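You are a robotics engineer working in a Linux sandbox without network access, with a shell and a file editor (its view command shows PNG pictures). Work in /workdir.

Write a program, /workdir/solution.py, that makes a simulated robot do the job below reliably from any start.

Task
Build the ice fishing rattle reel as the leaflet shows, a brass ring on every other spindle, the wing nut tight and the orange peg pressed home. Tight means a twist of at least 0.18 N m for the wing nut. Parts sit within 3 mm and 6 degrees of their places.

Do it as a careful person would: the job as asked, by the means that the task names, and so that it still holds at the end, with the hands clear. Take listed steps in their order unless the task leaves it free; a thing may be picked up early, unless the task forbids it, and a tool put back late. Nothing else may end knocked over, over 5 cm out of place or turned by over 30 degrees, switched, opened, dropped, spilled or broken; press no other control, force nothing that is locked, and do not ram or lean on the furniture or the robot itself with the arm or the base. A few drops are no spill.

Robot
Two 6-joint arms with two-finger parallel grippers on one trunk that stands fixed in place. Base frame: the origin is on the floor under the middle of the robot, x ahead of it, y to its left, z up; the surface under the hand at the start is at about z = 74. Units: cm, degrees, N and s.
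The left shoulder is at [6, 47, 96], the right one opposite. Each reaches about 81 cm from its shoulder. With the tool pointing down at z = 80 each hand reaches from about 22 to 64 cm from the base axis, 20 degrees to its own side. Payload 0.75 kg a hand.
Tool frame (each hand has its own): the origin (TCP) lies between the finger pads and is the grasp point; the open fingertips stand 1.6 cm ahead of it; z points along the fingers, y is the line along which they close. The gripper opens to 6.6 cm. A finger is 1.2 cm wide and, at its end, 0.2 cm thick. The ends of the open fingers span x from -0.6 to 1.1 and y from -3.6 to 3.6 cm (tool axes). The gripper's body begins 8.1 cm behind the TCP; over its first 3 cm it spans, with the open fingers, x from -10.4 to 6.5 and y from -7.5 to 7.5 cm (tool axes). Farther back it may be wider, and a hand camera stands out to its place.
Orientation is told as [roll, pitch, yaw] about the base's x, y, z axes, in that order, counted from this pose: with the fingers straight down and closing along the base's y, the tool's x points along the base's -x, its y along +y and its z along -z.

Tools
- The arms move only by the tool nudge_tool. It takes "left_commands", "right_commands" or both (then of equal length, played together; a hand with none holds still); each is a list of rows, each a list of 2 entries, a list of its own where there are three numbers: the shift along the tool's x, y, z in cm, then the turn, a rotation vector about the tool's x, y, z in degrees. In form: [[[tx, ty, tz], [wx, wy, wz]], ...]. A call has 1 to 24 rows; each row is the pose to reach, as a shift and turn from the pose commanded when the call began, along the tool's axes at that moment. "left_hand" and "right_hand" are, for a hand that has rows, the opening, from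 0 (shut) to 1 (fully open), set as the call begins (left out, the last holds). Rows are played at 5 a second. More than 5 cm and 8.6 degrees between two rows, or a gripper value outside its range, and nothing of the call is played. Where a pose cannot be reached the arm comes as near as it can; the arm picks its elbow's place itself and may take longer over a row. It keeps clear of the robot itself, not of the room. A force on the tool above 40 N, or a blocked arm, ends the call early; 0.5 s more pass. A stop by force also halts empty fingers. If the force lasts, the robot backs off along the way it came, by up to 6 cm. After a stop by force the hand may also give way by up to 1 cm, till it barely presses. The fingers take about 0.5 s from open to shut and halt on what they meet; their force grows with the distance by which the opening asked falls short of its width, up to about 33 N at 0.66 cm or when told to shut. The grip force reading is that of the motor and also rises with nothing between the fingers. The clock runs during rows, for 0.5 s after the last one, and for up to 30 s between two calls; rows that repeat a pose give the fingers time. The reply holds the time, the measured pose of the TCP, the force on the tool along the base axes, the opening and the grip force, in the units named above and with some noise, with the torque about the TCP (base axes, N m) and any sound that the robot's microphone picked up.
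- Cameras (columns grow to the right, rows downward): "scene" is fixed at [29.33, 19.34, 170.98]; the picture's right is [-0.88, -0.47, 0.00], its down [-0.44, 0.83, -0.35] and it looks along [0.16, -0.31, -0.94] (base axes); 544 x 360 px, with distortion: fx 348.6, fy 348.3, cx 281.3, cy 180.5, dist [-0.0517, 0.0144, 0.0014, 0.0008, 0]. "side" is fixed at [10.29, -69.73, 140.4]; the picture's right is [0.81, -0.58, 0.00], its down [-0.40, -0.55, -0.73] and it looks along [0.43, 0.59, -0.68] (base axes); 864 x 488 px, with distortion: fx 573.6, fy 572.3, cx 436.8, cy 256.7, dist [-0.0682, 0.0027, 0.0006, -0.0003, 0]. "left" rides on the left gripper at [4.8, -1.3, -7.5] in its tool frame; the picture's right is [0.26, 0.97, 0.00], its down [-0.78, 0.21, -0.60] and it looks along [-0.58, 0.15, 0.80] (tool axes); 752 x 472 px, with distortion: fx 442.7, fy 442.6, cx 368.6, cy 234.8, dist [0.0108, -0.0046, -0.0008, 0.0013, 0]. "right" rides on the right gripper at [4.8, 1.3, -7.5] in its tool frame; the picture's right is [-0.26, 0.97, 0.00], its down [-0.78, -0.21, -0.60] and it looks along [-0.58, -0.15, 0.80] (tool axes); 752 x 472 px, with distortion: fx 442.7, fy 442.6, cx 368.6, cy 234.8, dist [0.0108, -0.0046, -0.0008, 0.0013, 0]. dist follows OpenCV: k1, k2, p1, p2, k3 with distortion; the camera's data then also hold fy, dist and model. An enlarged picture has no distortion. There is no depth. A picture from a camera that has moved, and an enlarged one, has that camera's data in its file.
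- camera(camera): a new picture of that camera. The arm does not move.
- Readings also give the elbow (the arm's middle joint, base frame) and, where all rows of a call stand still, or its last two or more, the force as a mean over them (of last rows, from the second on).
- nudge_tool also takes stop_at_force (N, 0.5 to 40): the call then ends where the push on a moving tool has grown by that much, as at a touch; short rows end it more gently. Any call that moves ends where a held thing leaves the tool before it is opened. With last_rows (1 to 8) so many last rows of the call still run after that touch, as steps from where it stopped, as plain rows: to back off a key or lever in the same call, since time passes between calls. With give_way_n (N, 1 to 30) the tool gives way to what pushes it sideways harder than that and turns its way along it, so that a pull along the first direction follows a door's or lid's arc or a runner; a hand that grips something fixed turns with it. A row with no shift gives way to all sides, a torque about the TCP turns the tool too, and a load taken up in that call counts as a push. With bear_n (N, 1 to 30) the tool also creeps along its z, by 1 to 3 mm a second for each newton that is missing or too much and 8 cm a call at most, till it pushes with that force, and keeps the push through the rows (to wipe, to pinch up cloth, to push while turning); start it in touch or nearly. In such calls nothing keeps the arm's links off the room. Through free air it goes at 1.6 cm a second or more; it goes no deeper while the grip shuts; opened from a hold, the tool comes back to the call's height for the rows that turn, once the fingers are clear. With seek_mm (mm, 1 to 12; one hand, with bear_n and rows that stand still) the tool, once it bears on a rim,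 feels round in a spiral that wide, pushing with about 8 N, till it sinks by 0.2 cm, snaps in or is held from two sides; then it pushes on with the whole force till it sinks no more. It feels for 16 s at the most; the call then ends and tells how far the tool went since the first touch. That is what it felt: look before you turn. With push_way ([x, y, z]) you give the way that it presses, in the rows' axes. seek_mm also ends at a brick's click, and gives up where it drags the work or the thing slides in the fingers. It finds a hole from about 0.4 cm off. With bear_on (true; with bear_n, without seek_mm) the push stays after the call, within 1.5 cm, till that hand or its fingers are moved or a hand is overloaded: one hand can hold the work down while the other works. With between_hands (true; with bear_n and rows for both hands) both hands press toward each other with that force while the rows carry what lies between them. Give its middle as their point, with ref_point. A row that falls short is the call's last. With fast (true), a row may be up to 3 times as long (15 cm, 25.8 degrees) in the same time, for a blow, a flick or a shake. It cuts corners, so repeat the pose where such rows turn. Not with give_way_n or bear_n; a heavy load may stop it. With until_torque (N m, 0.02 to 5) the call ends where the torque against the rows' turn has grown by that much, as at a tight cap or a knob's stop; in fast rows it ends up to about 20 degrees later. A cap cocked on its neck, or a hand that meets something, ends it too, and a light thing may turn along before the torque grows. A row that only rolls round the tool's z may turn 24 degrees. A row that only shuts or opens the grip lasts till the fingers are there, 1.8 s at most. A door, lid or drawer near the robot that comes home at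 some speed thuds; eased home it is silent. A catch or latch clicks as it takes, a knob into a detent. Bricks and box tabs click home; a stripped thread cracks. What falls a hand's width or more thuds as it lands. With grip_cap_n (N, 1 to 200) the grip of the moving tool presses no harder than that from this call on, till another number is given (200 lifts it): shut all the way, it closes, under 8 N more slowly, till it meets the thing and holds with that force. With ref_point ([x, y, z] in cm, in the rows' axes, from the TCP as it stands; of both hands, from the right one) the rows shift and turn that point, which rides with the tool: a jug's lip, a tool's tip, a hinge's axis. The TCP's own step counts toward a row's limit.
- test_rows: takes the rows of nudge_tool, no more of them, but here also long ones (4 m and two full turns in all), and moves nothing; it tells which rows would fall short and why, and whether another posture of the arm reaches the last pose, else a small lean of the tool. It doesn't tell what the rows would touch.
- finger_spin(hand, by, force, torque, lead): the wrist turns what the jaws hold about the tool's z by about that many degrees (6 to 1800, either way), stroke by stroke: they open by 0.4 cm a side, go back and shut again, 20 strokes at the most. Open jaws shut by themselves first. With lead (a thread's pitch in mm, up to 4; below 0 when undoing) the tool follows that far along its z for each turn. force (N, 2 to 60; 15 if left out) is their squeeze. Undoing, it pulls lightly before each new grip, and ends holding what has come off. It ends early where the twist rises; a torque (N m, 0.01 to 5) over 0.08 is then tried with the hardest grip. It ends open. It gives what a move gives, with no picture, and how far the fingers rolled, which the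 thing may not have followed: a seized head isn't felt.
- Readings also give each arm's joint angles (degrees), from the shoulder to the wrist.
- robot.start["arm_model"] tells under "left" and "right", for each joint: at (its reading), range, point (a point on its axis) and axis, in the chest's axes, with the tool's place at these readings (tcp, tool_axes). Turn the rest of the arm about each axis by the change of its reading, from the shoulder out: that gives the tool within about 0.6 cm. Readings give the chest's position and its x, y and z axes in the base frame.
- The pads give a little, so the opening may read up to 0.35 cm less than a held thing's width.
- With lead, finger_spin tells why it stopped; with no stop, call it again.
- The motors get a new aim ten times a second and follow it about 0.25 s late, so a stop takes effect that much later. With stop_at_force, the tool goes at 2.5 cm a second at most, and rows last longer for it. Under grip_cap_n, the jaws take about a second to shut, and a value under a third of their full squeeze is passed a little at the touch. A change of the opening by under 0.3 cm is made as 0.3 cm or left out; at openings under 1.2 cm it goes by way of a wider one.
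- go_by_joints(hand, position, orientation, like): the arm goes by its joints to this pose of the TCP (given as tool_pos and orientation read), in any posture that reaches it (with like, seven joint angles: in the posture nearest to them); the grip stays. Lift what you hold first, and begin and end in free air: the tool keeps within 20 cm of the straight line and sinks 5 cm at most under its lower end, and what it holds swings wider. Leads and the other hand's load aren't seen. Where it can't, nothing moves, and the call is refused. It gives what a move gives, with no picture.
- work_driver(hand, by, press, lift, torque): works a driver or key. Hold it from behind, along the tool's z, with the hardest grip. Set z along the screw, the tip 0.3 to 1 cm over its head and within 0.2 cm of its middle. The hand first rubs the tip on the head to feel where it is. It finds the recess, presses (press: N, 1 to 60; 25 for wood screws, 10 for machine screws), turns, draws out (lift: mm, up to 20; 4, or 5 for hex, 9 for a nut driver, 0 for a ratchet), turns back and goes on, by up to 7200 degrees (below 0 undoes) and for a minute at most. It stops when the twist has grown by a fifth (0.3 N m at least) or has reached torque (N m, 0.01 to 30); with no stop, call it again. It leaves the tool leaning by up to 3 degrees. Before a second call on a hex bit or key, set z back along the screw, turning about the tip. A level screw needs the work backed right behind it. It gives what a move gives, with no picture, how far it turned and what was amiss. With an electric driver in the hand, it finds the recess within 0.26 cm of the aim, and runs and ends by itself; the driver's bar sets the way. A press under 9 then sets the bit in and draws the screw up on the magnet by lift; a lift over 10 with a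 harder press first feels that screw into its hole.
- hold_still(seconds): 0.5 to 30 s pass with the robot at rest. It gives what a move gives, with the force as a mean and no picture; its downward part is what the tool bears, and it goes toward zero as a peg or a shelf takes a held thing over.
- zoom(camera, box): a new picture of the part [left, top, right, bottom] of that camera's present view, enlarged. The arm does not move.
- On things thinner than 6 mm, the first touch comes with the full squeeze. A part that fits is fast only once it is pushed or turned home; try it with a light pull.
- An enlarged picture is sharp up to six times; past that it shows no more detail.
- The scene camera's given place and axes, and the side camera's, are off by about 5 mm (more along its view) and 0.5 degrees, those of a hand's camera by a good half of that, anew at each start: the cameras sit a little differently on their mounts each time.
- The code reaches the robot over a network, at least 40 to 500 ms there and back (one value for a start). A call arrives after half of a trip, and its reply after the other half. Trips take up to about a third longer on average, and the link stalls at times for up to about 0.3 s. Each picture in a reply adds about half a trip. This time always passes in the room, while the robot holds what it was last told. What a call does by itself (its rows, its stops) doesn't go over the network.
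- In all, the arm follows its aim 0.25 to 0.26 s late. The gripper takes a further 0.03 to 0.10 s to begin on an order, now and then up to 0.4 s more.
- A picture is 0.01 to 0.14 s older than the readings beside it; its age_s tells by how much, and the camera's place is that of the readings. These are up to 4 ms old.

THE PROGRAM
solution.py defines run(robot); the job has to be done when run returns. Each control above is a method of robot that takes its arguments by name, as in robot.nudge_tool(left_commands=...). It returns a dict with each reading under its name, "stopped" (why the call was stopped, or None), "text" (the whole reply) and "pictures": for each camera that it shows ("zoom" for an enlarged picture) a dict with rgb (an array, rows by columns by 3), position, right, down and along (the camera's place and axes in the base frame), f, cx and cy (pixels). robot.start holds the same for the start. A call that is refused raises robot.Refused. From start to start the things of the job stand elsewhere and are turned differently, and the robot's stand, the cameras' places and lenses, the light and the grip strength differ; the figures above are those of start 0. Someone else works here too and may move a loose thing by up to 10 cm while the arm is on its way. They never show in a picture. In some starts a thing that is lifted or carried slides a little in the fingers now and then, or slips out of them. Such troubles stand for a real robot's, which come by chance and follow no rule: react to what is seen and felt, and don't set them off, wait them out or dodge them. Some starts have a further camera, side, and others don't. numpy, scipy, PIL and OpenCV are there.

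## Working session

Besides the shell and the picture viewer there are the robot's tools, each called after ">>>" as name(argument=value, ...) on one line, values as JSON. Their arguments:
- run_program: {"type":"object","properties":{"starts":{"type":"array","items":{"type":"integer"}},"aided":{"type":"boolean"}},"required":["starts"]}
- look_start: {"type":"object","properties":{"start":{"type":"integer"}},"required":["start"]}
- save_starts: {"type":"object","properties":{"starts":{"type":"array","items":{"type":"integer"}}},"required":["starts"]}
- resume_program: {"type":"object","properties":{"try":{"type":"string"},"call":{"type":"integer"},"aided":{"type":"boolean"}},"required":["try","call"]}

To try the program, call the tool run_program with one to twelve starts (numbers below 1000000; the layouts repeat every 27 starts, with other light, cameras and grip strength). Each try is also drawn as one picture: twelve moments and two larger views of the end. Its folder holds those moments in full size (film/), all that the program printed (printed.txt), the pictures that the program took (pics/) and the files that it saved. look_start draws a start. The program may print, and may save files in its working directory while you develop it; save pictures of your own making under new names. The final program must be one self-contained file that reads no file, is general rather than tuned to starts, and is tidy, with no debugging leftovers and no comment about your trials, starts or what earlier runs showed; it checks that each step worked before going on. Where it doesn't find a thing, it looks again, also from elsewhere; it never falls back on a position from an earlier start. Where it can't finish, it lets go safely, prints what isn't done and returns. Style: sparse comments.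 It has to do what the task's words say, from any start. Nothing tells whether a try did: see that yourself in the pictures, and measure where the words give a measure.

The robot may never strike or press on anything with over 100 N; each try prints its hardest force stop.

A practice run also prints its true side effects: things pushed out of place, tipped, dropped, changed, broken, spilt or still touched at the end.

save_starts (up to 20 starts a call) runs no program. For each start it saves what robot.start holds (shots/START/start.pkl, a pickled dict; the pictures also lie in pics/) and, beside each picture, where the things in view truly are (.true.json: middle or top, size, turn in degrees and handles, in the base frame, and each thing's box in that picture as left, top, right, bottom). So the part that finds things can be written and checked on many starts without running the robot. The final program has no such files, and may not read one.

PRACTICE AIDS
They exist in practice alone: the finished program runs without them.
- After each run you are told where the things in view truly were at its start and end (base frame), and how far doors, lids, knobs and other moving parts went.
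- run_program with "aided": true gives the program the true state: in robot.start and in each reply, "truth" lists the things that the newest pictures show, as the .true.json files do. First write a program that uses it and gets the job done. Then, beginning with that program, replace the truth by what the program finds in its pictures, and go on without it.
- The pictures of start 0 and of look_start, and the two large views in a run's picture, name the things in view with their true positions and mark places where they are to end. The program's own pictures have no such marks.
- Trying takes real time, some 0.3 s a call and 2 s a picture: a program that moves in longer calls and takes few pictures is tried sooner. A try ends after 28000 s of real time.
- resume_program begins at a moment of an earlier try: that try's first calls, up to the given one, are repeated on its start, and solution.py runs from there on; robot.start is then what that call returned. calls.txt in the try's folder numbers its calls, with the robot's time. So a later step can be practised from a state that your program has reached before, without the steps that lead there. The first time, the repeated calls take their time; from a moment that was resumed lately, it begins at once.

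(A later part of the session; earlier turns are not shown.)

```bash
cd /workdir; cat src/70_moves.py; cat src/55_survey.py
```

```text
# ---------------------------------------------------------------- picking and placing

class Worker(Surveyor):
    def __init__(self, robot):
        super().__init__(robot)
        self.busy = self.helper = None
        self.tried = []
        self.far_camera = Frame(self.belief, None, np.eye(4), np.zeros(6))

    def dislike(self, thing, arm, hold):
        """A cost for taking a thing much as it was taken before."""
        R = (thing.at() @ hold.T)[:3, :3]
        return sum(1.2 for t, a, old in self.tried if t is thing and a is arm and np.linalg.norm(logm(old.T @ R)) < .3)

    def travel(self, arm, goal, opening=None):
        if opening and opening > arm.width + .5 and arm.tip()[2] < FLOOR - 1:
            arm.glide(aloft(arm.at()), 2.5)
        here = arm.at()
        if np.linalg.norm((here - goal)[:2, 3]) < 1 and np.abs(arm.joints(goal) - arm.q).max() < 30 * DEG:
            return arm.glide(goal, 2.5, opening=opening)
        hang = max(arm.hang(here), arm.hang(goal))
        for rise in (0, 5, 10):
            up, above = (aloft(T, hang) for T in (here, goal))
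            start, end = (arm.joints(T) for T in (up, above))
            swing = arm.arc(start, end, FLOOR + hang + rise)
            if not self.leaflet or min(clearance(self.leaflet.at(), arm.at(q), FULL_OPENING) for q in swing) > 1:
                break
        self.belief.loosen(arm.slots, arm.DOUBT * .04)
        arm.follow(arm.line(here, up, 2.5) + swing + arm.line(above, goal, 2.5), opening)

    def park(self, arm):
        self.travel(arm, pose([26, 52 * arm.sign, 102], facing(20 * DEG * arm.sign, 0)))

    def dismiss(self):
        if self.helper:
            self.park(self.helper)
        self.helper = None

    def use(self, arm):
        if arm is not self.busy:
            self.dismiss()
            if self.busy:
                self.park(self.busy)
        self.busy = arm

    def nearest_arm(self, place):
        return min(self.arms, key=lambda arm: np.linalg.norm(place - arm.shoulder))

    def face(self, arm, target, distance, turn, tilt, thing=None):
        """Points the hand's camera at a place, from where the thing shows well; tells whether there is such a view."""
        self.use(arm)
        around, radial, q = Obstacles(self, target), bearing(target - arm.shoulder), arm.q
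        views = [(viewpoint(target, radial + turn + a, t, distance), .5 * a * a + 3 * (t - tilt) ** 2)
                 for a in np.arange(-4, 5) * 20 * DEG for t in TILTS]
        views = sorted(((cost + strain(arm, T, aloft(T)), k, T) for k, (T, cost) in enumerate(views)))
        best = np.inf, None
        for cost, _, T in views:
            if cost >= best[0]:
                break
            cost += around.cost(T, FULL_OPENING)
            if cost < best[0]:
                arm.q = arm.joints(T)
                hidden = over(3, self.shown(arm.first, arm.camera, thing)) if thing else 0
                best = min(best, (cost + hidden, T), key=lambda view: view[0])
        arm.q = q
        if best[0] < np.inf:
            self.travel(arm, best[1], opening=FULL_OPENING)
        return best[0] < np.inf

    def inspect(self, arm, target, distance, things, turn=0., tilt=15 * DEG):
        """Looks at these things from where the first of them shows well."""
        if self.face(arm, target, distance, turn, tilt, things[0]):
            return self.see(arm, *things)
        return [False] * len(things)

    def verify(self, thing):
        """Takes a close look at where a thing is thought to be."""
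        middle, distance = apply(thing.at(), thing.shape.skin.mean(0)), 28 if thing in self.holders else 22
        arm = self.nearest_arm(middle)
        return any(self.inspect(arm, middle, distance, thing.hosts()[:2], turn)[0] for turn in (.7, -.7))

    def post(self, place):
        """The idle arm goes to where its camera looks across at this place."""
        arm = self.helper = next(a for a in self.arms if a is not self.busy)
        way, distance = bearing(place - arm.shoulder), np.linalg.norm((place - arm.shoulder)[:2])
        radius = np.clip(distance - 28, 25, 36)
        tilt = np.arctan2(distance - radius + 8, 103 - place[2]) - 33 * DEG
        self.travel(arm, pose(arm.shoulder + radius * heading(way) + 2 * UP, facing(way, tilt)), opening=FULL_OPENING)

    def watch_from_afar(self, things):
        """The idle arm sees how these things stand to each other."""
        if not self.helper:
            self.post(np.mean([t.place() for t in things], axis=0))
        self.far_camera.put(self.helper.camera, np.eye(4), spread(.15, .15, .3, .3))
        return self.read(self.snapshot(self.helper, things), self.far_camera, things)

    def pick(self, thing, way, lift=1.6):
        arm, hold = way.arm, way.hold
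        wide, bias = min(hold.width + hold.room, FULL_OPENING), np.zeros(3)
        self.use(arm)
        self.tried.append((thing, arm, (thing.at() @ hold.T)[:3, :3]))
        view = backed(thing.at() @ hold.T, stand_off(thing))
        self.travel(arm, view, opening=FULL_OPENING if thing.name in ('disc', 'reel arm') else wide)
        if not self.see(arm, thing)[0]:
            self.dismiss()
            if not self.inspect(arm, thing.place(), 22, thing.hosts()[:2], tilt=0)[0]:
                raise Trouble(f'the {thing.name} is not where it was', thing)
            self.travel(arm, backed(thing.at() @ hold.T, stand_off(thing)), opening=wide)
        for _ in range(3):
            T = shifted(thing.at() @ hold.T, bias - hold.sink * UP)
            near = backed(T, 2)
            stopped = arm.follow(arm.line(arm.at(), near, 1.5) + arm.line(near, T, .5), opening=wide, free=False)
            miss = arm.tip() - apply(thing.at() @ hold.T, FINGERTIP)
            miss[2] += np.clip(-miss[2], 0, hold.sink)
            TRACE('note', '  land', miss, level=1 if np.linalg.norm(miss) > .25 else 1.2)
            if stopped or np.linalg.norm(miss) < .25 and miss[2] < (.08 if hold.sink else .25):
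                break
            bias -= .5 * miss.clip(-.4, .4) * (miss[2] < .4)
        if stopped or np.linalg.norm(miss) > .6:
            raise Trouble(f'the fingers did not get to the {thing.name}')
        held = inv(arm.at()) @ thing.at()
        arm.grip(0)
        TRACE('note', '  gripped', thing.name, arm.width, offset(inv(hold.T), held)[:3], level=1.2)
        if abs(arm.width - hold.width + .15) > .4:
            raise Trouble(f'the fingers did not close on the {thing.name}', thing)
        held[1, 3] -= apply(held @ hold.T, FINGERTIP)[1]
        on_reel = self.base in thing.hosts()[1:]
        thing.put(arm, held, spread(.15, .12, 3, 3 if thing.period else 0))
        arm.load, arm.span = thing, arm.width
        arm.glide(shifted(arm.at(), lift * UP), .5, free=False)
        if on_reel:
            self.jostle()

    def look_in_hand(self, arm, marks=()):
        """Finds the held part anew, and with it what it is to go on; tells which of them were found."""
        part = arm.load
        if arm.narrowed():
            raise Trouble(f'the {part.name} has turned in the fingers')
        part.loosen(spread(.15, .15, 2.5, 1.5 if part.period else 0))
        found = self.see(arm, part, *marks)
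        return [found[0] or self.see(arm, part)[0], *found[1:]]

    def lower(self, arm, seat, height, step, bias=0., **options):
        """Brings the held part to a height over its seat; gives where its foot then is, from that point."""
        goal = seat.at() @ at_height(height)
        arm.glide(shifted(goal, bias) @ inv(arm.load.local()), step, **options)
        arm.check_load(arm.narrowed())  # fingers that lose a part over the axle close on that instead
        miss = arm.load.place() - goal[:3, 3]
        TRACE('note', f'  lower {height:.2f}', miss, level=1.2)
        return miss

    def hover(self, arm, seat, entry, marks, twice=False):
        """Brings the held part over its seat, and sees how the two stand to each other."""
        part = arm.load
        self.travel(arm, seat.at() @ at_height(entry + 2.2) @ inv(part.local()))
        held, *found = self.look_in_hand(arm, marks)
        if not held:
            raise Trouble(f'the {part.name} is not held as it was', part)
        TRACE('note', '  doubt', part.name, round(self.belief.doubt(seat, part), 3), found, level=1)
        seen = any(f and seat.parent in mark.hosts() for f, mark in zip(found, marks))
        if twice or not seen or self.belief.doubt(seat, part) > .1:
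            if not seen:
                self.jostle()
            found = self.watch_from_afar([part, *marks])[1:]
            if not (seen or any(f and seat.parent in mark.hosts() for f, mark in zip(found, marks))):
                raise Trouble(f'the {seat.parent.name} is not where it was', seat.parent)
            TRACE('note', '  doubt far', round(self.belief.doubt(seat, part), 3), level=1)

    def line_up(self, arm, seat, height):
        """Stops with the held part just over its seat; gives the aim's correction with which that came right."""
        bias = np.zeros(3)
        for _ in range(4):
            miss = self.lower(arm, seat, height, .5, bias)
            bias -= .4 * miss * [1, 1, 0]
            if np.linalg.norm(miss[:2]) < .17:
                break
            self.lower(arm, seat, height + 1.2, .6, free=False)
        return bias

    def enter(self, arm, seat, entry, depth, marks):
        """Starts the held part into or onto its seat; pressing down pushes outward, so it aims a little inward."""
        part, inward = arm.load, -heading(bearing(seat.place() - arm.shoulder))
        limit = depth - (.25 if part.name == 'peg' else .42)
        for attempt in range(4):
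            self.hover(arm, seat, entry, marks, part.name == 'disc' or attempt > 0)
            bias = self.line_up(arm, seat, entry + .5) + .08 * inward
            short = self.lower(arm, seat, entry - depth, .3, bias, free=False)[2]
            TRACE('note', '  enter', part.name, attempt, round(short, 2), level=1)
            if short < limit or self.feel(arm, seat, entry - depth, bias, inward, limit):
                return
            self.lower(arm, seat, entry + 1.6, .6, free=False)
        raise Trouble(f'the {part.name} did not go on', part)

    def feel(self, arm, seat, height, bias, inward, limit):
        """Slides the part round on what it bears on; tells whether it sank to within the limit of this height."""
        part = arm.load
        here = start = shifted(seat.at() @ at_height(height), bias) @ inv(part.local())
        self.jostle()
        for angle in np.arange(5) * np.pi / 2:
            goal = shifted(start, .3 * inward + .6 * rz(angle) @ inward)
            arm.follow(arm.line(here, goal, .25), free=False)
            arm.check_load(arm.narrowed())
            here, T = goal, inv(seat.at()) @ part.at()
            TRACE('note', '    feel', T[:3, 3] - height * UP, level=1)
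            if T[2, 3] < height + limit:
                self.belief.update(seat, part, pose(T[2, 3] * UP, T[:3, :3]), np.diag([300., 300, 0, 0, 0, 0]))
                self.lower(arm, seat, height, .3, free=False)
                return True
        return False

    def jostle(self):
        """Whatever touches the reel may shift it and turn its cage."""
        self.base.loosen(spread(.15, 0, 0, 1))
        if self.cage:
            self.cage.loosen(spread(0, 0, .1, 2))

    def release(self, arm, parent, T, doubt, lie=STANDING):
        part, arm.load = arm.load, None
        part.put(parent, T, doubt, lie)
        arm.grip(min(arm.width + 1.05, FULL_OPENING), rows=2)

    def set_down(self, arm, goal, lie):
        """Lays the held part on the bench."""
        part = arm.load
        self.dismiss()
        self.travel(arm, goal @ at_height(2.5) @ lie @ inv(part.local()))
        self.look_in_hand(arm)
        arm.glide(goal @ at_height(-.05) @ lie @ inv(part.local()), .5, free=False)
        T = part.at() @ inv(lie)
        self.release(arm, None, upright(*T[:2, 3], TABLE, yaw_of(T)), spread(.4, .02, .1, 5), lie)
        arm.glide(shifted(arm.at(), 2.5 * UP), .8, free=False)

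    def shift(self, part, site, outlook=lambda double: 0, limit=np.inf):
        """Moves a part to a free place, if that and outlook, the cost of using it there, stay under the limit."""
        lies = part.kind.lies[:1 + (part.lying() or isinstance(part.parent, Arm))]
        ways = [(lie, turn, 2 * np.pi) for lie in lies if lie is not STANDING for turn in (90, -90, 55, -55, 125, -125)]
        ways += [(lie, 0, 0) for lie in lies if lie is STANDING]
        best, double = (np.inf, None, None, None), copy.copy(part)
        for (cost, _, spot), (lie, turn, period) in itertools.product(spots(self, part, site), ways):
            double.parent, double.base, double.lie = None, spot @ pose(R=rz(turn * DEG)), lie
            cost += 5 * (lie is not lies[0])
            later = outlook(double) if cost + 2 < best[0] else np.inf
            if later < limit:
                way = plan(self, part, Target(double.base, lie, period))
                if way.cost + later < limit and cost + way.cost + 2 * later < best[0]:
                    best = cost + way.cost + 2 * later, way, double.base @ pose(R=rz(way.turn)), lie
                    TRACE('keep')
        _, way, goal, lie = best
        if way:
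            TRACE('kept')
            TRACE('note', 'SHIFT', LOG['plan'], 'to', goal[:2, 3], 'standing' if lie is STANDING else 'lying')
            if not way.arm.load:
                self.pick(part, way)
            self.set_down(way.arm, goal, lie)
        return bool(way)

    def put_aside(self, arm):
        """Lays the held part on the bench; one that has turned on edge is let go at a slant, so that it falls flat."""
        part, T, on_edge = arm.load, arm.at(), arm.narrowed()
        if on_edge:
            part.put(arm, pose(FINGERTIP, expm([np.pi / 2, 0, 0])) @ at_height(-np.ptp(part.shape.skin[:, 2]) / 2), 0)
        if part is not self.base:
            if not on_edge and self.shift(part, self.base.at()):
                return
            T = self.landing(arm, 30 * DEG * on_edge)
            self.dismiss()
            self.travel(arm, shifted(T, 4 * UP))
        lowest = apply(T @ part.local(), part.shape.skin)[:, 2].min()
        arm.glide(shifted(T, (TABLE + .1 - lowest) * UP), .5, free=False)
        self.release(arm, None, part.at(), np.zeros(6))
        part.lose()
        arm.grip(min(arm.width + 2 * on_edge, FULL_OPENING))

    def landing(self, arm, slant):
        """The tool's pose at which the held part, just as it hangs, touches the bench at a free place."""
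        part, ways = arm.load, []
        for cost, bring, spot in spots(self, part, self.base.at()):
            around = Obstacles(self, spot[:3, 3], [part])
            for azimuth in np.arange(12 * (bring is arm)) * 2 * SPIN:
                R = facing(azimuth, 0) @ expm([slant, 0, 0])
                skin = apply(pose(R=R) @ part.local(), part.shape.skin)
                T = pose(spot[:3, 3] - [*skin.mean(0)[:2], skin[:, 2].min()], R)
< truncated lines 283-287 >
...be carried off is given up, and not pulled at again."""
        arm = self.busy
        if arm and arm.load:
            try:
                self.put_aside(arm)
            except Trouble as trouble:
                print(trouble)
            if not arm.load:
                return
            arm.load.lose()
            arm.load = None
        if arm:
            arm.grip(min(arm.width + 1.5, FULL_OPENING))

    def carry_reel(self, site, way):
        """Carries the reel arm by its axle, just clear of what it passes over."""
        arm, base = way.arm, self.base
        self.pick(base, way)
        swing = arm.arc(arm.q, arm.joints(site @ at_height(1.6) @ inv(base.local())), 0)
        swept = cKDTree(np.vstack([apply(arm.at(q) @ base.local(), BOARD.skin)[:, :2] for q in swing]))
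        passed = np.vstack([apply(t.at(), t.shape.skin) for t in self.things if base not in t.hosts()])
        lift = np.r_[passed[swept.query(passed[:, :2])[0] < 1.5, 2] - TABLE, 0].max() + 4
        start = arm.at()
        arm.glide(shifted(start, (lift - 1.6) * UP), .8)
        base.loosen(spread(.3, .3, 8, 3))
        level = self.see(arm, base)[0] and lean(base.at()) < 11 * DEG
        TRACE('note', '  reel lifted: lean', round(lean(base.at()) / DEG, 1), level)
        if not level and sum(t is base for t, _, _ in self.tried) < 4:
            arm.glide(shifted(start, -1.6 * UP), .5, free=False)
            self.release(arm, None, upright(*base.place()[:2], TABLE, yaw_of(base.at())), spread(.8, .02, .1, 8))
            raise Trouble('the reel arm does not hang level', base)
        for _ in range(2):
            goal = site @ at_height(lift) @ inv(base.local())
            if np.abs(offset(arm.at(), goal)[3:]).max() > 6 * DEG or np.linalg.norm((arm.at() - goal)[:3, 3]) > 1:
                if strain(arm, goal) < np.inf:
                    arm.follow(arm.arc(arm.q, arm.joints(goal), arm.tip()[2] - .5))
                    base.loosen(spread(.3, .3, 4, 25))
                    self.see(arm, base)
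            TRACE('note', '  reel in hand: lift', round(lift, 1), 'lean', round(lean(base.at()) / DEG, 1), base.place(), round(yaw_of(base.at()) / DEG))
        arm.glide(upright(*site[:3, 3], yaw_of(base.at())) @ inv(base.local()), .5, free=False)
        self.release(arm, None, upright(*base.place()[:2], TABLE, yaw_of(base.at())), spread(.5, .02, .1, 20))
        arm.glide(shifted(arm.at(), 3 * UP), .8, free=False)


# ---------------------------------------------------------------- the view from above

SCALE = 11
NEAR, FAR = np.array([12., -58]), np.array([86., 66])


def from_above(picture, camera, zoom=None):
    """Redraws a picture as if its camera looked straight down, sharpened by enlargements; gives it and its camera."""
    eye = camera.at()[:3, 3]
    y, x = np.meshgrid(np.arange(FAR[1], NEAR[1], -1 / SCALE), np.arange(FAR[0], NEAR[0], -1 / SCALE))
    points = apply(inv(camera.at()), np.stack([x, y, 0 * x + TABLE], -1))
    spots = picture.pixel(points)
    shown = picture.shows(spots) & (np.hypot(x - eye[0], y - eye[1]) < 1.3 * (eye[2] - TABLE))
    plain = sample(picture.rgb, spots) * shown[..., None].astype('u1')
    rgb = plain.copy()
    if zoom:
        size = picture.size / min(6, SCALE * np.median(points[..., 2]) / picture.f[0])
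        for box in tiles(spots[shown & (x > 17) & (x < 75)][::37], size, picture.size):
            tile = zoom(box)
            uv = tile.pixel(points)
            inside = tile.shows(uv, 1) & shown
            fine = sample(tile.rgb, uv)[inside]
            if len(fine):
                rgb[inside] = (fine * np.median((plain[inside] + 1.) / (fine + 1.), axis=0)).clip(0, 255)
    view = Picture(dict(rgb=rgb, position=eye, right=[0, -1, 0], down=[-1, 0, 0], along=[0, 0, -1],
                        f=SCALE * (eye[2] - TABLE), cx=SCALE * (FAR[1] - eye[1]), cy=SCALE * (FAR[0] - eye[0])))
    return view, Seat(camera, inv(camera.at()) @ view.T)


def tiles(spots, size, limit):
    """Overlapping boxes of one size that cover these pixels."""
    step = size - 10
    for v in np.arange(spots[:, 1].min(), spots[:, 1].max(), step[1]):
        row = spots[(spots[:, 1] >= v) & (spots[:, 1] <= v + step[1]), 0]
        for u in np.arange(row.min(), row.max(), step[0]):
            corner = np.clip([u - 5, v - 5], 0, limit - size)
            yield [int(c) for c in np.r_[corner, corner + size]]


def colours(picture):
    """For each colour, from 0 to 1, how much each pixel stands out from the bench in that way."""
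    def ramp(v, low, high):
        return np.clip((v - low) / (high - low), 0, 1)
    level = np.log(cv2.GaussianBlur(picture.rgb, (0, 0), .8).astype('f4') + 6)
    ground = cv2.medianBlur(cv2.resize(picture.rgb, None, fx=1 / 8, fy=1 / 8, interpolation=cv2.INTER_AREA), 31)
    light = (level - np.log(cv2.resize(ground, level.shape[1::-1]).astype('f4') + 6)).mean(2)
    r, g, b = cv2.split(level - np.median(level[picture.rgb.any(2)], axis=0))
    plain = 1 - ramp(r - b, .12, .3)
    slope = np.linalg.norm(np.dstack([cv2.Sobel(picture.tone, -1, k, 1 - k) for k in (0, 1)]), axis=2) / 8
    glints = ramp(cv2.GaussianBlur(slope, (0, 0), 1.5), 5, 14)
    return {'tan': 1 - plain, 'red': ramp(r - g, .3, .55), 'green': ramp(g - r, .08, .25),
            'white': plain * ramp(light, .1, .25), 'black': plain * ramp(-light, .22, .5),
            'steel': glints, 'brass': glints * (1 - .35 * plain)}


def silhouette(picture, points):
    mask, uv = np.zeros(picture.size[::-1], 'u1'), picture.pixel(points[points[:, 2] > 2])
    return cv2.fillConvexPoly(mask, cv2.convexHull(uv.round().astype('i4')), 1) if len(uv) else mask


def on_bench(picture, uv, height=0.):
    """The points at this height that show in these pixels of the view from above."""
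    depth = picture.T[2, 3] - TABLE - height
    return apply(picture.T, np.insert((np.asarray(uv) - picture.centre) / picture.f, 2, 1, axis=-1) * depth)


def bright_patches(picture):
    """For the large bright patches at many levels of brightness, the two ends of the side that faces the robot."""
    blue = cv2.blur(picture.rgb[..., 2], (3, 3))
    for level in np.linspace(np.median(blue[blue > 0]), np.percentile(blue[:len(blue) // 3], 99.5), 18)[1:-1]:
        patches = cv2.morphologyEx((blue > level).astype('u1'), cv2.MORPH_CLOSE, np.ones((7, 7)))
        patches = cv2.morphologyEx(patches, cv2.MORPH_OPEN, np.ones((5, 5)))
        for outline in cv2.findContours(patches, cv2.RETR_EXTERNAL, cv2.CHAIN_APPROX_SIMPLE)[0]:
            if cv2.contourArea(outline) > 60 * SCALE ** 2:
                corners = on_bench(picture, cv2.approxPolyDP(cv2.convexHull(outline), .8 * SCALE, True)[:, 0])
                yield max(zip(corners, np.roll(corners, -1, axis=0)), key=lambda side: side[1][1] - side[0][1])


def find_leaflet(picture):
    """The pose of the middle of the leaflet's foot: the side of its length that stays put at the most levels."""
    sides = np.array(list(bright_patches(picture)))
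    votes = (np.abs(sides - sides[:, None]).max((2, 3)) < 1).sum(1)
    a, b = sides[np.argmax(votes / (4 + (np.linalg.norm(sides[:, 1] - sides[:, 0], axis=1) - 42) ** 2))]
    return upright(*(a + b)[:2] / 2, TABLE, bearing(b - a) - np.pi / 2)


def find_edge(picture):
    """How far ahead of the robot the bench begins."""
    slope = np.linalg.norm(picture.tone[4:] - picture.tone[:-4], axis=2)[:, 27 * SCALE:-24 * SCALE]
    slope = np.median(cv2.dilate(slope, np.ones((7, 1))), axis=1)
    x = FAR[0] - (np.arange(len(slope)) + 5) / SCALE
    return np.r_[x[(x < 34) & (slope > 9 + 1.3 * np.median(slope))], 16][0]


def likely_places(picture, stain, shape, period, count):
    """The poses on the bench at which the shape's footprint is most filled and least surrounded by its colour."""
    low = shape.skin[shape.skin[:, 2] < 3.3]
    size, height = np.linalg.norm(low[:, :2], axis=1).max(), low[:, 2].max() * .7
    step = 1 if size < 2.5 else 2 if size < 5 else 4
    stain = cv2.resize(stain, None, fx=1 / step, fy=1 / step, interpolation=cv2.INTER_AREA)
    r, rim = int((size + 1.2) * SCALE / step), int(.9 * SCALE / step)
    turns = spaced(0, period, min(1.2 / size, .4))[:-1] if period else [0.]
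    scores = []
    for a in turns:
        inner = np.zeros((2 * r + 1, 2 * r + 1), 'f4')
        footprint = np.round(r - (low @ rz(a).T)[:, 1::-1] * SCALE / step).astype('i4')
        cv2.fillConvexPoly(inner, cv2.convexHull(footprint), 1)
        outer = cv2.dilate(inner, cv2.getStructuringElement(cv2.MORPH_ELLIPSE, (2 * rim + 1,) * 2)) - inner
        scores.append(cv2.filter2D(stain, -1, inner / inner.sum() - outer / outer.sum()))
    score, ways, places = np.max(scores, 0), np.argmax(scores, 0), []
    while len(places) < count and score.max() > .15:
        v, u = np.unravel_index(score.argmax(), score.shape)
        x, y, _ = on_bench(picture, (np.array([u, v]) + .5) * step - .5, height)
        places.append(upright(x, y, TABLE, turns[ways[v, u]]))
        cv2.circle(score, (int(u), int(v)), max(r // 3, int(2 * SCALE / step)), 0, -1)
    return places


class Surveyor(Bench):
    def __init__(self, robot):
        super().__init__(robot)
        self.scene = Frame(self.belief, None, Picture(robot.start['pictures']['scene']).T, spread(.5, 1, .5, .5))
        self.leaflet = self.edge = self.cage = None
        counts = {'disc': 2, 'ring': 3, 'spindle': 6}
        self.parts = {name: [self.add(name) for _ in range(counts.get(name, 1))] for name in KINDS}
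        self.holders = self.base, self.rack, self.tray = [self.parts[name][0] for name in ('reel arm', 'rack', 'tray')]
        for spindle, T in zip(self.parts['spindle'], RACK_SEATS):
            spindle.put(self.rack, T, spread(.1, .02, 1.5, 0))
        for name, T in TRAY_SEATS.items():
            self.parts[name][0].put(self.tray, T, spread(.15, .02, .1, 0))
        for thing in self.things:
            thing.home = thing.parent and Seat(thing.parent, thing.local())

    def loose(self):
        return [t for t in self.things if t.parent is None]

    def whole(self, thing):
        """The shape of a thing with what sits on it, save all that depends on how the cage is turned."""
        riders = [t for t in self.things if thing in t.hosts()[1:] and (t.shape is DISC or self.cage not in t.hosts())]
        return Group(thing.shape, *[(BLANK if t.shape is DISC else t.shape, inv(thing.at()) @ t.at()) for t in riders])

    def glance(self, view, camera, thing):
        """The arguments for finding a thing, with all on it, in a view from above."""
        shape, back = self.whole(thing), inv(camera.at())
        uv = view.pixel(apply(back @ thing.at(), shape.skin))
        near = [t for t in self.things if thing not in t.hosts() and np.linalg.norm(t.place() - thing.place()) < 25]
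        return dict(picture=view.crop((uv.min(0) + uv.max(0)) / 2, np.ptp(uv, axis=0) / 2 + 5 * SCALE), camera=camera,
                    thing=thing, shape=shape, cover=Group(*[(t.shape, back @ t.at()) for t in near]))

    def locate(self, view, camera, stains, thing):
        """Looks for a lost thing all over the bench, save where other things are; tells whether it was found."""
        back = inv(camera.at())
        taken = (~view.rgb.any(2)).astype('u1')
        taken[int((FAR[0] - self.edge + 3) * SCALE):] = 1
        solids = [(t.shape.skin, t.at()) for t in self.things if not t.lost()] + [(LEAFLET.points, self.leaflet.at())]
        solids += [(PLATFORM.points, np.eye(4))] + [(thing.shape.skin, T) for T in thing.mirages]
        solids += [(shape.points, arm.at() @ T) for arm in self.arms for shape, T in jaws(arm.width)]
        for points, T in solids:
            taken |= silhouette(view, apply(back @ T, points))
        free = 1 - cv2.dilate(taken, np.ones((9, 9)))
        stain = stains[thing.kind.colour] * free
        shape, best = self.whole(thing), (.75, None)
        for lie in thing.kind.lies:
            period = thing.period if lie is STANDING else np.pi if thing.shape.reversible else 2 * np.pi
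            turn = 0 if not period else 30 if period < 2 else 60 / np.ptp(shape.skin, axis=0).max() ** .7
            for T in likely_places(view, stain, Group((shape, lie)), period, 5):
                thing.put(None, T, spread(.6, .02, .1, turn), lie)
                glance = self.glance(view, camera, thing)
                score, found = match(**glance)
                if score > .5 and glance['picture'].support(shape, found[1], glance['cover'])[0] > .4:
                    inside = silhouette(view, apply(found[1], shape.skin))
                    fill = cv2.mean(stain, inside)[0] / max(cv2.mean(free, inside)[0], .5)
                    TRACE('note', '    ', thing.name, T[:2, 3], round(fill, 2), round(score, 2), level=1.5)
                    if fill > .3 and score + .4 * fill > best[0]:
                        T = camera.at() @ found[1] @ inv(lie)
                        T = upright(*T[:2, 3], TABLE, yaw_of(T))
                        best = score + .4 * fill, (T, spread(1, .02, .1, min(turn, 9)), lie)
        if best[1]:
            thing.put(None, *best[1])
        if not (best[1] and sight(**self.glance(view, camera, thing), least=.4)):
            thing.hide()
        thing.plain = best[0] > .87 and thing.last is None
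        TRACE('note', '  located', thing.name, round(best[0], 2), level=1 if .75 < best[0] < .95 else 1.5)
        return not thing.lost()

    def locate_lost(self, view, camera, things):
        """Gives those of these things that were lost and have been found."""
        stains = colours(view)
        return [t for t in things if t.parent is None and t.lost() and self.locate(view, camera, stains, t)]

    def overview(self):
        view, camera = from_above(Picture(self.robot.camera(camera='scene')['pictures']['scene']), self.scene,
                                  lambda box: Picture(self.robot.zoom(camera='scene', box=box)['pictures']['zoom']))
        if self.leaflet is None:
            self.leaflet, self.edge = Seat(self.scene, inv(self.scene.at()) @ find_leaflet(view)), find_edge(view)
        return view, camera

    def take_stock(self, view, camera):
        """Looks for the loose things where they were, and for the holders anywhere; gives those left in doubt."""
        missed = {}
        for thing in self.loose():
            thing.mirages = []
            if not thing.lost():
                thing.loosen(spread(.3, 0, 0, 2 if thing.period or thing.lying() else 0))
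                if not sight(**self.glance(view, camera, thing), least=.58):
                    missed[thing] = thing.at() @ inv(thing.lie), thing.lie
                    thing.lose()
        found = self.locate_lost(view, camera, self.holders)
        for thing, (T, lie) in missed.items():
            if thing not in found:
                thing.put(None, T, spread(.4, .05, .1, 4 if thing.period or lie is not STANDING else 0), lie)
        return [thing for thing in missed if thing not in found]
```

```bash
cd /workdir; cat lg.sh; grep -n "MOUNT" runs/076_start389/log.txt | head -30; cat src/25_parts.py
```

```text
#!/bin/bash
# lg.sh run start [from] [lines] [width]
grep -v "^  lower\|^  land\|^    land\|gripped\|stroke\|MISS spindle share 0.[0-3]\|== call.* audit" runs/$1_start$2/log.txt | sed -n "/${3:-.}/,\$p" | head -${4:-60} | cut -c1-${5:-150}
16:MOUNT spacer (31,15) l tilt 20 w 2.2+1.4 hc 0.0 drop 3 cost 1.7
30:MOUNT disc (58,28) l tilt 20 w 3.0+1.4 hc 0.0 drop 1.2 cost 0.5
42:MOUNT sleeve (33,28) l tilt 0 w 2.6+1.4 hc 0.1 drop 0.1 cost 0.2
53:MOUNT spindle (48,-2) l tilt 28 w 1.4+1.4 hc 0.1 drop 0 cost 0.4
63:MOUNT spindle (51,-4) l tilt 35 w 1.4+1.4 hc 0.2 drop 0 cost 1.3
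72:MOUNT spindle (50,1) r tilt 40 w 1.4+1.4 hc 0.4 drop 0 cost 1.0
82:MOUNT spindle (54,-1) r tilt 35 w 1.4+1.4 hc 0.2 drop 0 cost 0.3
93:MOUNT spindle (53,5) r tilt 40 w 1.4+1.4 hc 0.4 drop 0 cost 1.0
103:MOUNT spindle (56,2) r tilt 40 w 1.4+1.4 hc 0.4 drop 0 cost 1.1
116:MOUNT ring (54,14) l tilt 20 w 2.3+1.4 hc 0.0 drop 1 cost 1.7
128:MOUNT ring (31,-15) l tilt 28 w 2.3+1.4 hc 0.1 drop 1 cost 2.3
153:MOUNT ring (44,-24) r tilt 20 w 2.3+1.4 hc 0.0 drop 1 cost 1.5
def section(xs, ys, z):
    return list(itertools.product(xs, ys, [z]))


FULL_OPENING = 6.6
FINGERTIP = np.array([.27, 0, 1.6])
FINGER = Block(section((-.23, .77), (0, .2), 1.6) + section((-1.92, 1.76), (.48, 2.3), -3.3), 5)
KNUCKLE = Block(section((-1.92, 1.76), (.48, 2.3), -3.3) + section((-2.7, 2.9), (.6, 2.7), -4.6)
                + section((-2.7, 2.9), (.7, 2.7), -5.8) + section((-2, 2), (.8, 2.7), -7.3))
HOUSING = [box((-2, 2.1), (-7.5, 7.5), (-9.8, -7.2)), box((2, 6.5), (-2.4, 2.4), (-9.4, -7)),
           box((-4.2, 3.2), (-4, 4), (-23, -8.3)),
           Block([(x, y, z) for y in (-2.7, 2.7)
                  for x, z in ((-10.3, -9.1), (-11.5, -11.6), (-7.5, -13.7), (-4, -11), (-4, -13.3))])]


def jaws(width, shapes=(FINGER, KNUCKLE)):
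    return [(shape, pose((0, s * width / 2, 0), np.diag([1, s, 1]))) for s in (1, -1) for shape in shapes]


def at_height(z):
    return pose((0, 0, z))


TAIL = 14.8
BOARD = Block([x * heading(0) + r * heading(a) + z * UP for x, r, n in ((0, 5.5, 48), (15, 2.2, 18))
               for a in np.arange(n) * 2 * np.pi / n for z in (.22, 2)], 2.5, slack=.15)
AXLE = Lathe([(.39, 2), (.39, 11.25), (.4, 12.85), (.3, 13)])
SOCKET = Pit([(.415, 1.88), (.535, 2)])
BASE = Group(BOARD, AXLE, (SOCKET, pose((TAIL, 0, 0))))
SPACER = tube(1.1, .44, 1.2, .05, .1)
DISC = Lathe([(6, 0), (6, 1), (1.5, 1.001), (1.5, 2.35), (1.45, 2.4)], bore(.44, 2.4, .1), bore(.44, 1, .12))
BLANK = Lathe(DISC.outer)
SLEEVE = tube(1.3, .44, 3.15, .05, .1)
SPINDLE = Lathe([(.25, 0), (.4, .15), (.4, .899), (.6, .9), (.7, 1), (.7, 5.4), (.6, 5.5), (.4, 5.501), (.4, 6.25),
                 (.25, 6.4)])
RING = tube(1.15, .82, 1.2, .05, .08)
WASHER = tube(1.4, .44, .4, .04, .06)
COLLAR = tube(1.1, .44, .5, .04, .08)
BOSS = 1.7
WING = [(.84, .16), (1.2, .2), (1.91, 1.12), (1.96, 1.7), (1.61, 1.98), (1.11, 1.75), (.65, 1)]
NUT = Group(Lathe([(.9, 0), (.765, 1.02)], [(.435, 0), (.435, 1.02)]),
            *[Block([(s * x, y, z) for x, z in WING for y in (-.16, .16)], 6) for s in (1, -1)])
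PEG = Lathe([(.27, 0), (.4, .16), (.4, 1.399), (.8, 1.4), (.8, 3.6), (.4, 4), (.4, 4.4), (.8, 4.8), (.8, 5.1),
             (.63, 5.25)])
RACK = box((-6, 6), (-4, 4), (0, 2.2))
TRAY = Group(box((-1.85, 8.15), (-2.2, 2.2), (0, 1.2)), box((-1.65, 6.15), (-.67, .67), (1.2, 2)),
             box((8.15, 12.15), (-2.2, 2.2), (0, 2.8)))

RACK_SEATS = [pose((x, y, 1.3)) for x in (-4, 0, 4) for y in (-2.2, 2.2)]
TRAY_SEATS = {'washer': pose((0, 0, 2)), 'collar': pose((4.5, 0, 2))}
LEAFLET = Block([(x, y, z) for y in (-21.5, 21.5) for x, z in ((0, 0), (15, 28), (22, 28), (22, 0))])
PLATFORM = box((-20, 18.3), (-62, 62), (80, 86.3))

FINISHED = Group(BOARD, Lathe([(6, 3.2), (6, 9.8), (1.5, 9.81), (1.5, 12), (2, 14.2), (.3, 14.21)]))


def on_side(radius, length):
    return at_height(radius) @ pose(R=ry(np.pi / 2)) @ at_height(-length / 2)


STANDING = np.eye(4)
# grip: how high above the part's foot the fingertips take it; period: the turn after which it looks the same;
# lies: the ways in which it can rest on the bench, the steadiest first
Kind = collections.namedtuple('Kind', 'name shape colour width grip period lies', defaults=('', 0, 0, 0, [STANDING]))
KINDS = {k.name: k for k in (
    Kind('reel arm', BASE, 'tan', .8, 6.5, 2 * np.pi),
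    Kind('disc', DISC, 'tan', 3, 1.15, np.pi / 3),
    Kind('rack', RACK, 'tan', period=np.pi),
    Kind('tray', TRAY, 'tan', period=2 * np.pi),
    Kind('peg', PEG, 'red', 1.6, 2.4, lies=[on_side(.8, PEG.high), STANDING]),
    Kind('spindle', SPINDLE, 'green', 1.4, 3.5, lies=[on_side(.7, SPINDLE.high), STANDING]),
    Kind('spacer', SPACER, 'white', 2.2, .1, lies=[STANDING, on_side(1.1, SPACER.high)]),
    Kind('sleeve', SLEEVE, 'black', 2.6, 1.2, lies=[STANDING, on_side(1.3, SLEEVE.high)]),
    Kind('ring', RING, 'brass', 2.3, .1, lies=[STANDING, on_side(1.15, RING.high)]),
    Kind('washer', WASHER, 'red', 2.8, -.55),
    Kind('collar', COLLAR, 'steel', 2.2, -.55),
    Kind('wing nut', NUT, 'steel', 3.9, .15, np.pi,
         [STANDING] + [pose((-1, 0, .88), ry(97 * DEG) @ rz(a * DEG)) for a in (71, 109)]))}
```

```bash
cd /workdir; sed -n 103,200p runs/076_start389/log.txt | cut -c1-170; ls runs/076_start389 | tr '\n' ' ' | cut -c1-2500
```

```text
MOUNT spindle (56,2) r tilt 40 w 1.4+1.4 hc 0.4 drop 0 cost 1.1
  land [-0.08 -0.02  0.03]
  gripped spindle 1.26 [ 0.07 -0.06 -0.03]
  doubt spindle 0.046 [np.True_, np.False_]
  lower 1.40 [0.18 0.11 0.11]
  lower 2.60 [-0.05  0.   -0.05]
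  lower 1.40 [-0.18 -0.14  0.06]
  lower 2.60 [-0.07 -0.11  0.04]
  lower 1.40 [0.02 0.06 0.26]
  lower 0.05 [-0.02 -0.07 -0.07]
  enter spindle 0 -0.07
  seated spindle [-0.    0.01  0.  ] 0.2
== call 197 t 444 pic 42 mount ring
MOUNT ring (54,14) l tilt 20 w 2.3+1.4 hc 0.0 drop 1 cost 1.7
  land [0.23 0.08 0.02]
  gripped ring 2.13 [-0.24 -0.07 -0.02]
  [44] seen spindle share 0.87 odd 16.5 [-0.12  0.13  0.02] [-0.9   0.38  0.76]
  doubt ring 0.052 [True, np.True_]
  lower 5.10 [-0.13 -0.06  0.17]
  lower 3.75 [0.06 0.06 0.02]
  enter ring 0 0.02
  lower 2.40 [ 0.1   0.05 -0.06]
  lower 1.00 [ 0.03  0.1  -0.09]
  seated ring [0.05 0.02 0.06] 0.5
== call 213 t 484 pic 45 mount ring
MOUNT ring (31,-15) l tilt 28 w 2.3+1.4 hc 0.1 drop 1 cost 2.3
  land [ 0.13  0.08 -0.02]
  gripped ring 2.18 [-0.13 -0.08  0.02]
  [47] MISS spindle share 0.25 odd 2.1
  [47] MISS spindle share 0.19 odd 2.5
  doubt ring 0.084 [True, np.False_]
  lower 5.10 [-0.02 -0.21  0.32]
  lower 6.30 [-0.08 -0.05  0.02]
  lower 5.10 [ 0.01 -0.04  0.33]
  lower 3.75 [ 0.72 -0.54  1.51]
  enter ring 0 1.51
    feel [ 0.14  1.03 -0.01]
  lower 3.75 [ 0.04 -0.01  0.02]
  lower 2.40 [-0.07  0.07 -0.07]
  lower 1.00 [-0.04  0.02 -0.21]
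  [48] MISS spindle share 0.17 odd 15.9
  [48] MISS spindle share 0.12 odd 1.5
  [48] MISS ring share 0.63 odd 16.6
  [48] MISS ring share 0.61 odd 19.2
  [49] MISS disc share 0.46 (0.72 7/39) odd 0.3
  [49] MISS disc share 0.39 (0.72 3/33) odd 1.0
  [49] MISS spindle share 0.00 odd 0.0
  [49] MISS spindle share 0.33 odd 5.0
  seated ring [-0.01  0.01  0.04] 0.2
== call 234 t 531 pic 49 mount ring
MOUNT ring (44,-24) r tilt 20 w 2.3+1.4 hc 0.0 drop 1 cost 1.5
  land [-0.01 -0.05 -0.06]
  gripped ring 2.14 [-0.01  0.05  0.06]
  [51] MISS disc share 0.42 odd 4.9
  [51] MISS disc share 0.33 (0.41 4/59) odd 17.9
  [51] MISS spindle share 0.00 odd 0.0
  [51] MISS spindle share 0.00 odd 0.0
  doubt ring 0.911 [np.False_, False]
  [52] MISS spindle share 0.44 odd 0.8
  [52] MISS spindle share 0.42 odd 1.0
  doubt far 0.189
  lower 5.10 [ 0.04  0.02 -0.05]
  lower 3.75 [-0.08 -0.21 -0.15]
  enter ring 0 -0.15
  lower 2.40 [ 0.01 -0.05  0.04]
  lower 1.00 [-0.01 -0.05  0.13]
  [53] MISS disc share 0.46 (0.71 15/68) odd 0.9
  [53] MISS disc share 0.46 (0.68 14/66) odd 4.8
  [53] MISS spindle share 0.26 odd 6.0
  [53] MISS spindle share 0.25 odd 7.7
  seated ring [-0.    0.   -0.15] 0.0
== call 253 t 577 pic 53 audit
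  [54] MISS spindle share 0.36 odd 6.2
  [54] MISS spindle share 0.32 odd 8.8
  [54] MISS spindle share 0.30 odd 10.3
  [54] MISS spindle share 0.30 odd 14.8
  [54] MISS spindle share 0.30 odd 3.3
  [54] MISS spindle share 0.30 odd 3.9
  [54] MISS spindle share 0.37 odd 0.7
  [54] MISS spindle share 0.36 odd 1.0
  [54] MISS spindle share 0.28 odd 2.0
  [54] MISS spindle share 0.28 odd 2.7
  [54] MISS ring share 0.34 odd 10.8
  [54] MISS ring share 0.24 odd 8.5
  [54] MISS ring share 0.25 odd 1.0
  [54] MISS ring share 0.21 odd 1.8
  [54] MISS spindle share 0.18 odd 5.8
  audit [('spindle', np.int64(1)), ('spindle', np.int64(1)), ('spindle', np.int64(1)), ('spindle', np.int64(1)), ('spindle', np.int64(1)), ('spindle', np.int64(0)), ('rin
  [55] MISS spindle share 0.24 odd 5.7
  [55] MISS spindle share 0.22 odd 4.4
  [55] MISS spindle share 0.25 odd 0.1
  [55] MISS spindle share 0.24 odd 0.1
  [55] MISS spindle share 0.30 odd 5.2
  [55] MISS spindle share 0.33 odd 5.3
  [55] MISS spindle share 0.23 odd 9.8
  [55] MISS spindle share 0.19 odd 11.0
  [55] MISS spindle share 0.14 odd 12.9
  [55] MISS spindle share 0.11 odd 7.5
LOG.pkl calls.txt ck_103.pkl ck_117.pkl ck_13.pkl ck_130.pkl ck_149.pkl ck_164.pkl ck_180.pkl ck_197.pkl ck_213.pkl ck_234.pkl ck_24.pkl ck_253.pkl ck_263.pkl ck_280.pkl ck_286.pkl ck_303.pkl ck_315.pkl ck_329.pkl ck_341.pkl ck_354.pkl ck_380.pkl ck_393.pkl ck_4.pkl ck_406.pkl ck_419.pkl ck_432.pkl ck_445.pkl ck_458.pkl ck_471.pkl ck_484.pkl ck_497.pkl ck_510.pkl ck_52.pkl ck_70.pkl ck_88.pkl film film.png hunt061.jpg hunt082.jpg log.txt over1.jpg over1.pkl over10.jpg over10.pkl over11.jpg over11.pkl over12.jpg over12.pkl over13.jpg over13.pkl over14.jpg over14.pkl over15.jpg over15.pkl over2.jpg over2.pkl over3.jpg over3.pkl over4.jpg over4.pkl over5.jpg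 over5.pkl over6.jpg over6.pkl over7.jpg over7.pkl over8.jpg over8.pkl over9.jpg over9.pkl pics pre044.pkl pre047.pkl pre048.pkl pre049.pkl pre051.pkl pre052.pkl pre053.pkl pre054.pkl pre055.pkl pre056.pkl pre057.pkl pre058.pkl pre059.pkl pre060.pkl pre062.pkl pre063.pkl pre064.pkl pre065.pkl pre066.pkl pre068.pkl pre069.pkl pre076.pkl pre077.pkl pre081.pkl pre083.pkl printed.txt see001.jpg see002.jpg see003.jpg see004.jpg see005.jpg see006.jpg see007.jpg see008.jpg see009.jpg see010.jpg see011.jpg see012.jpg see013.jpg see014.jpg see015.jpg see016.jpg see017.jpg see018.jpg see019.jpg see020.jpg see021.jpg see022.jpg see023.jpg see024.jpg see025.jpg see026.jpg see027.jpg see028.jpg see029.jpg see030.jpg see031.jpg see032.jpg see033.jpg see034.jpg see035.jpg see036.jpg see037.jpg see038.jpg see039.jpg see040.jpg see041.jpg see042.jpg see043.jpg see044.jpg see045.jpg see046.jpg see047.jpg see048.jpg see049.jpg see050.jpg see051.jpg see052.jpg see053.jpg see054.jpg see055.jpg see056.jpg see057.jpg see058.jpg see059.jpg see060.jpg see062.jpg see063.jpg see064.jpg see065.jpg see066.jpg see067.jpg see068.jpg see069.jpg see070.jpg see071.jpg see072.jpg see073.jpg see074.jpg see075.jpg see076.jpg see077.jpg see078.jpg see079.jpg see080.jpg see081.jpg see083.jpg see084.jpg see085.jpg see086.jpg see087.jpg see088.jpg see089.jpg see090.jpg see091.jpg see092.jpg see093.jpg see094.jpg solution.py views061.pkl views082.pkl 
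```

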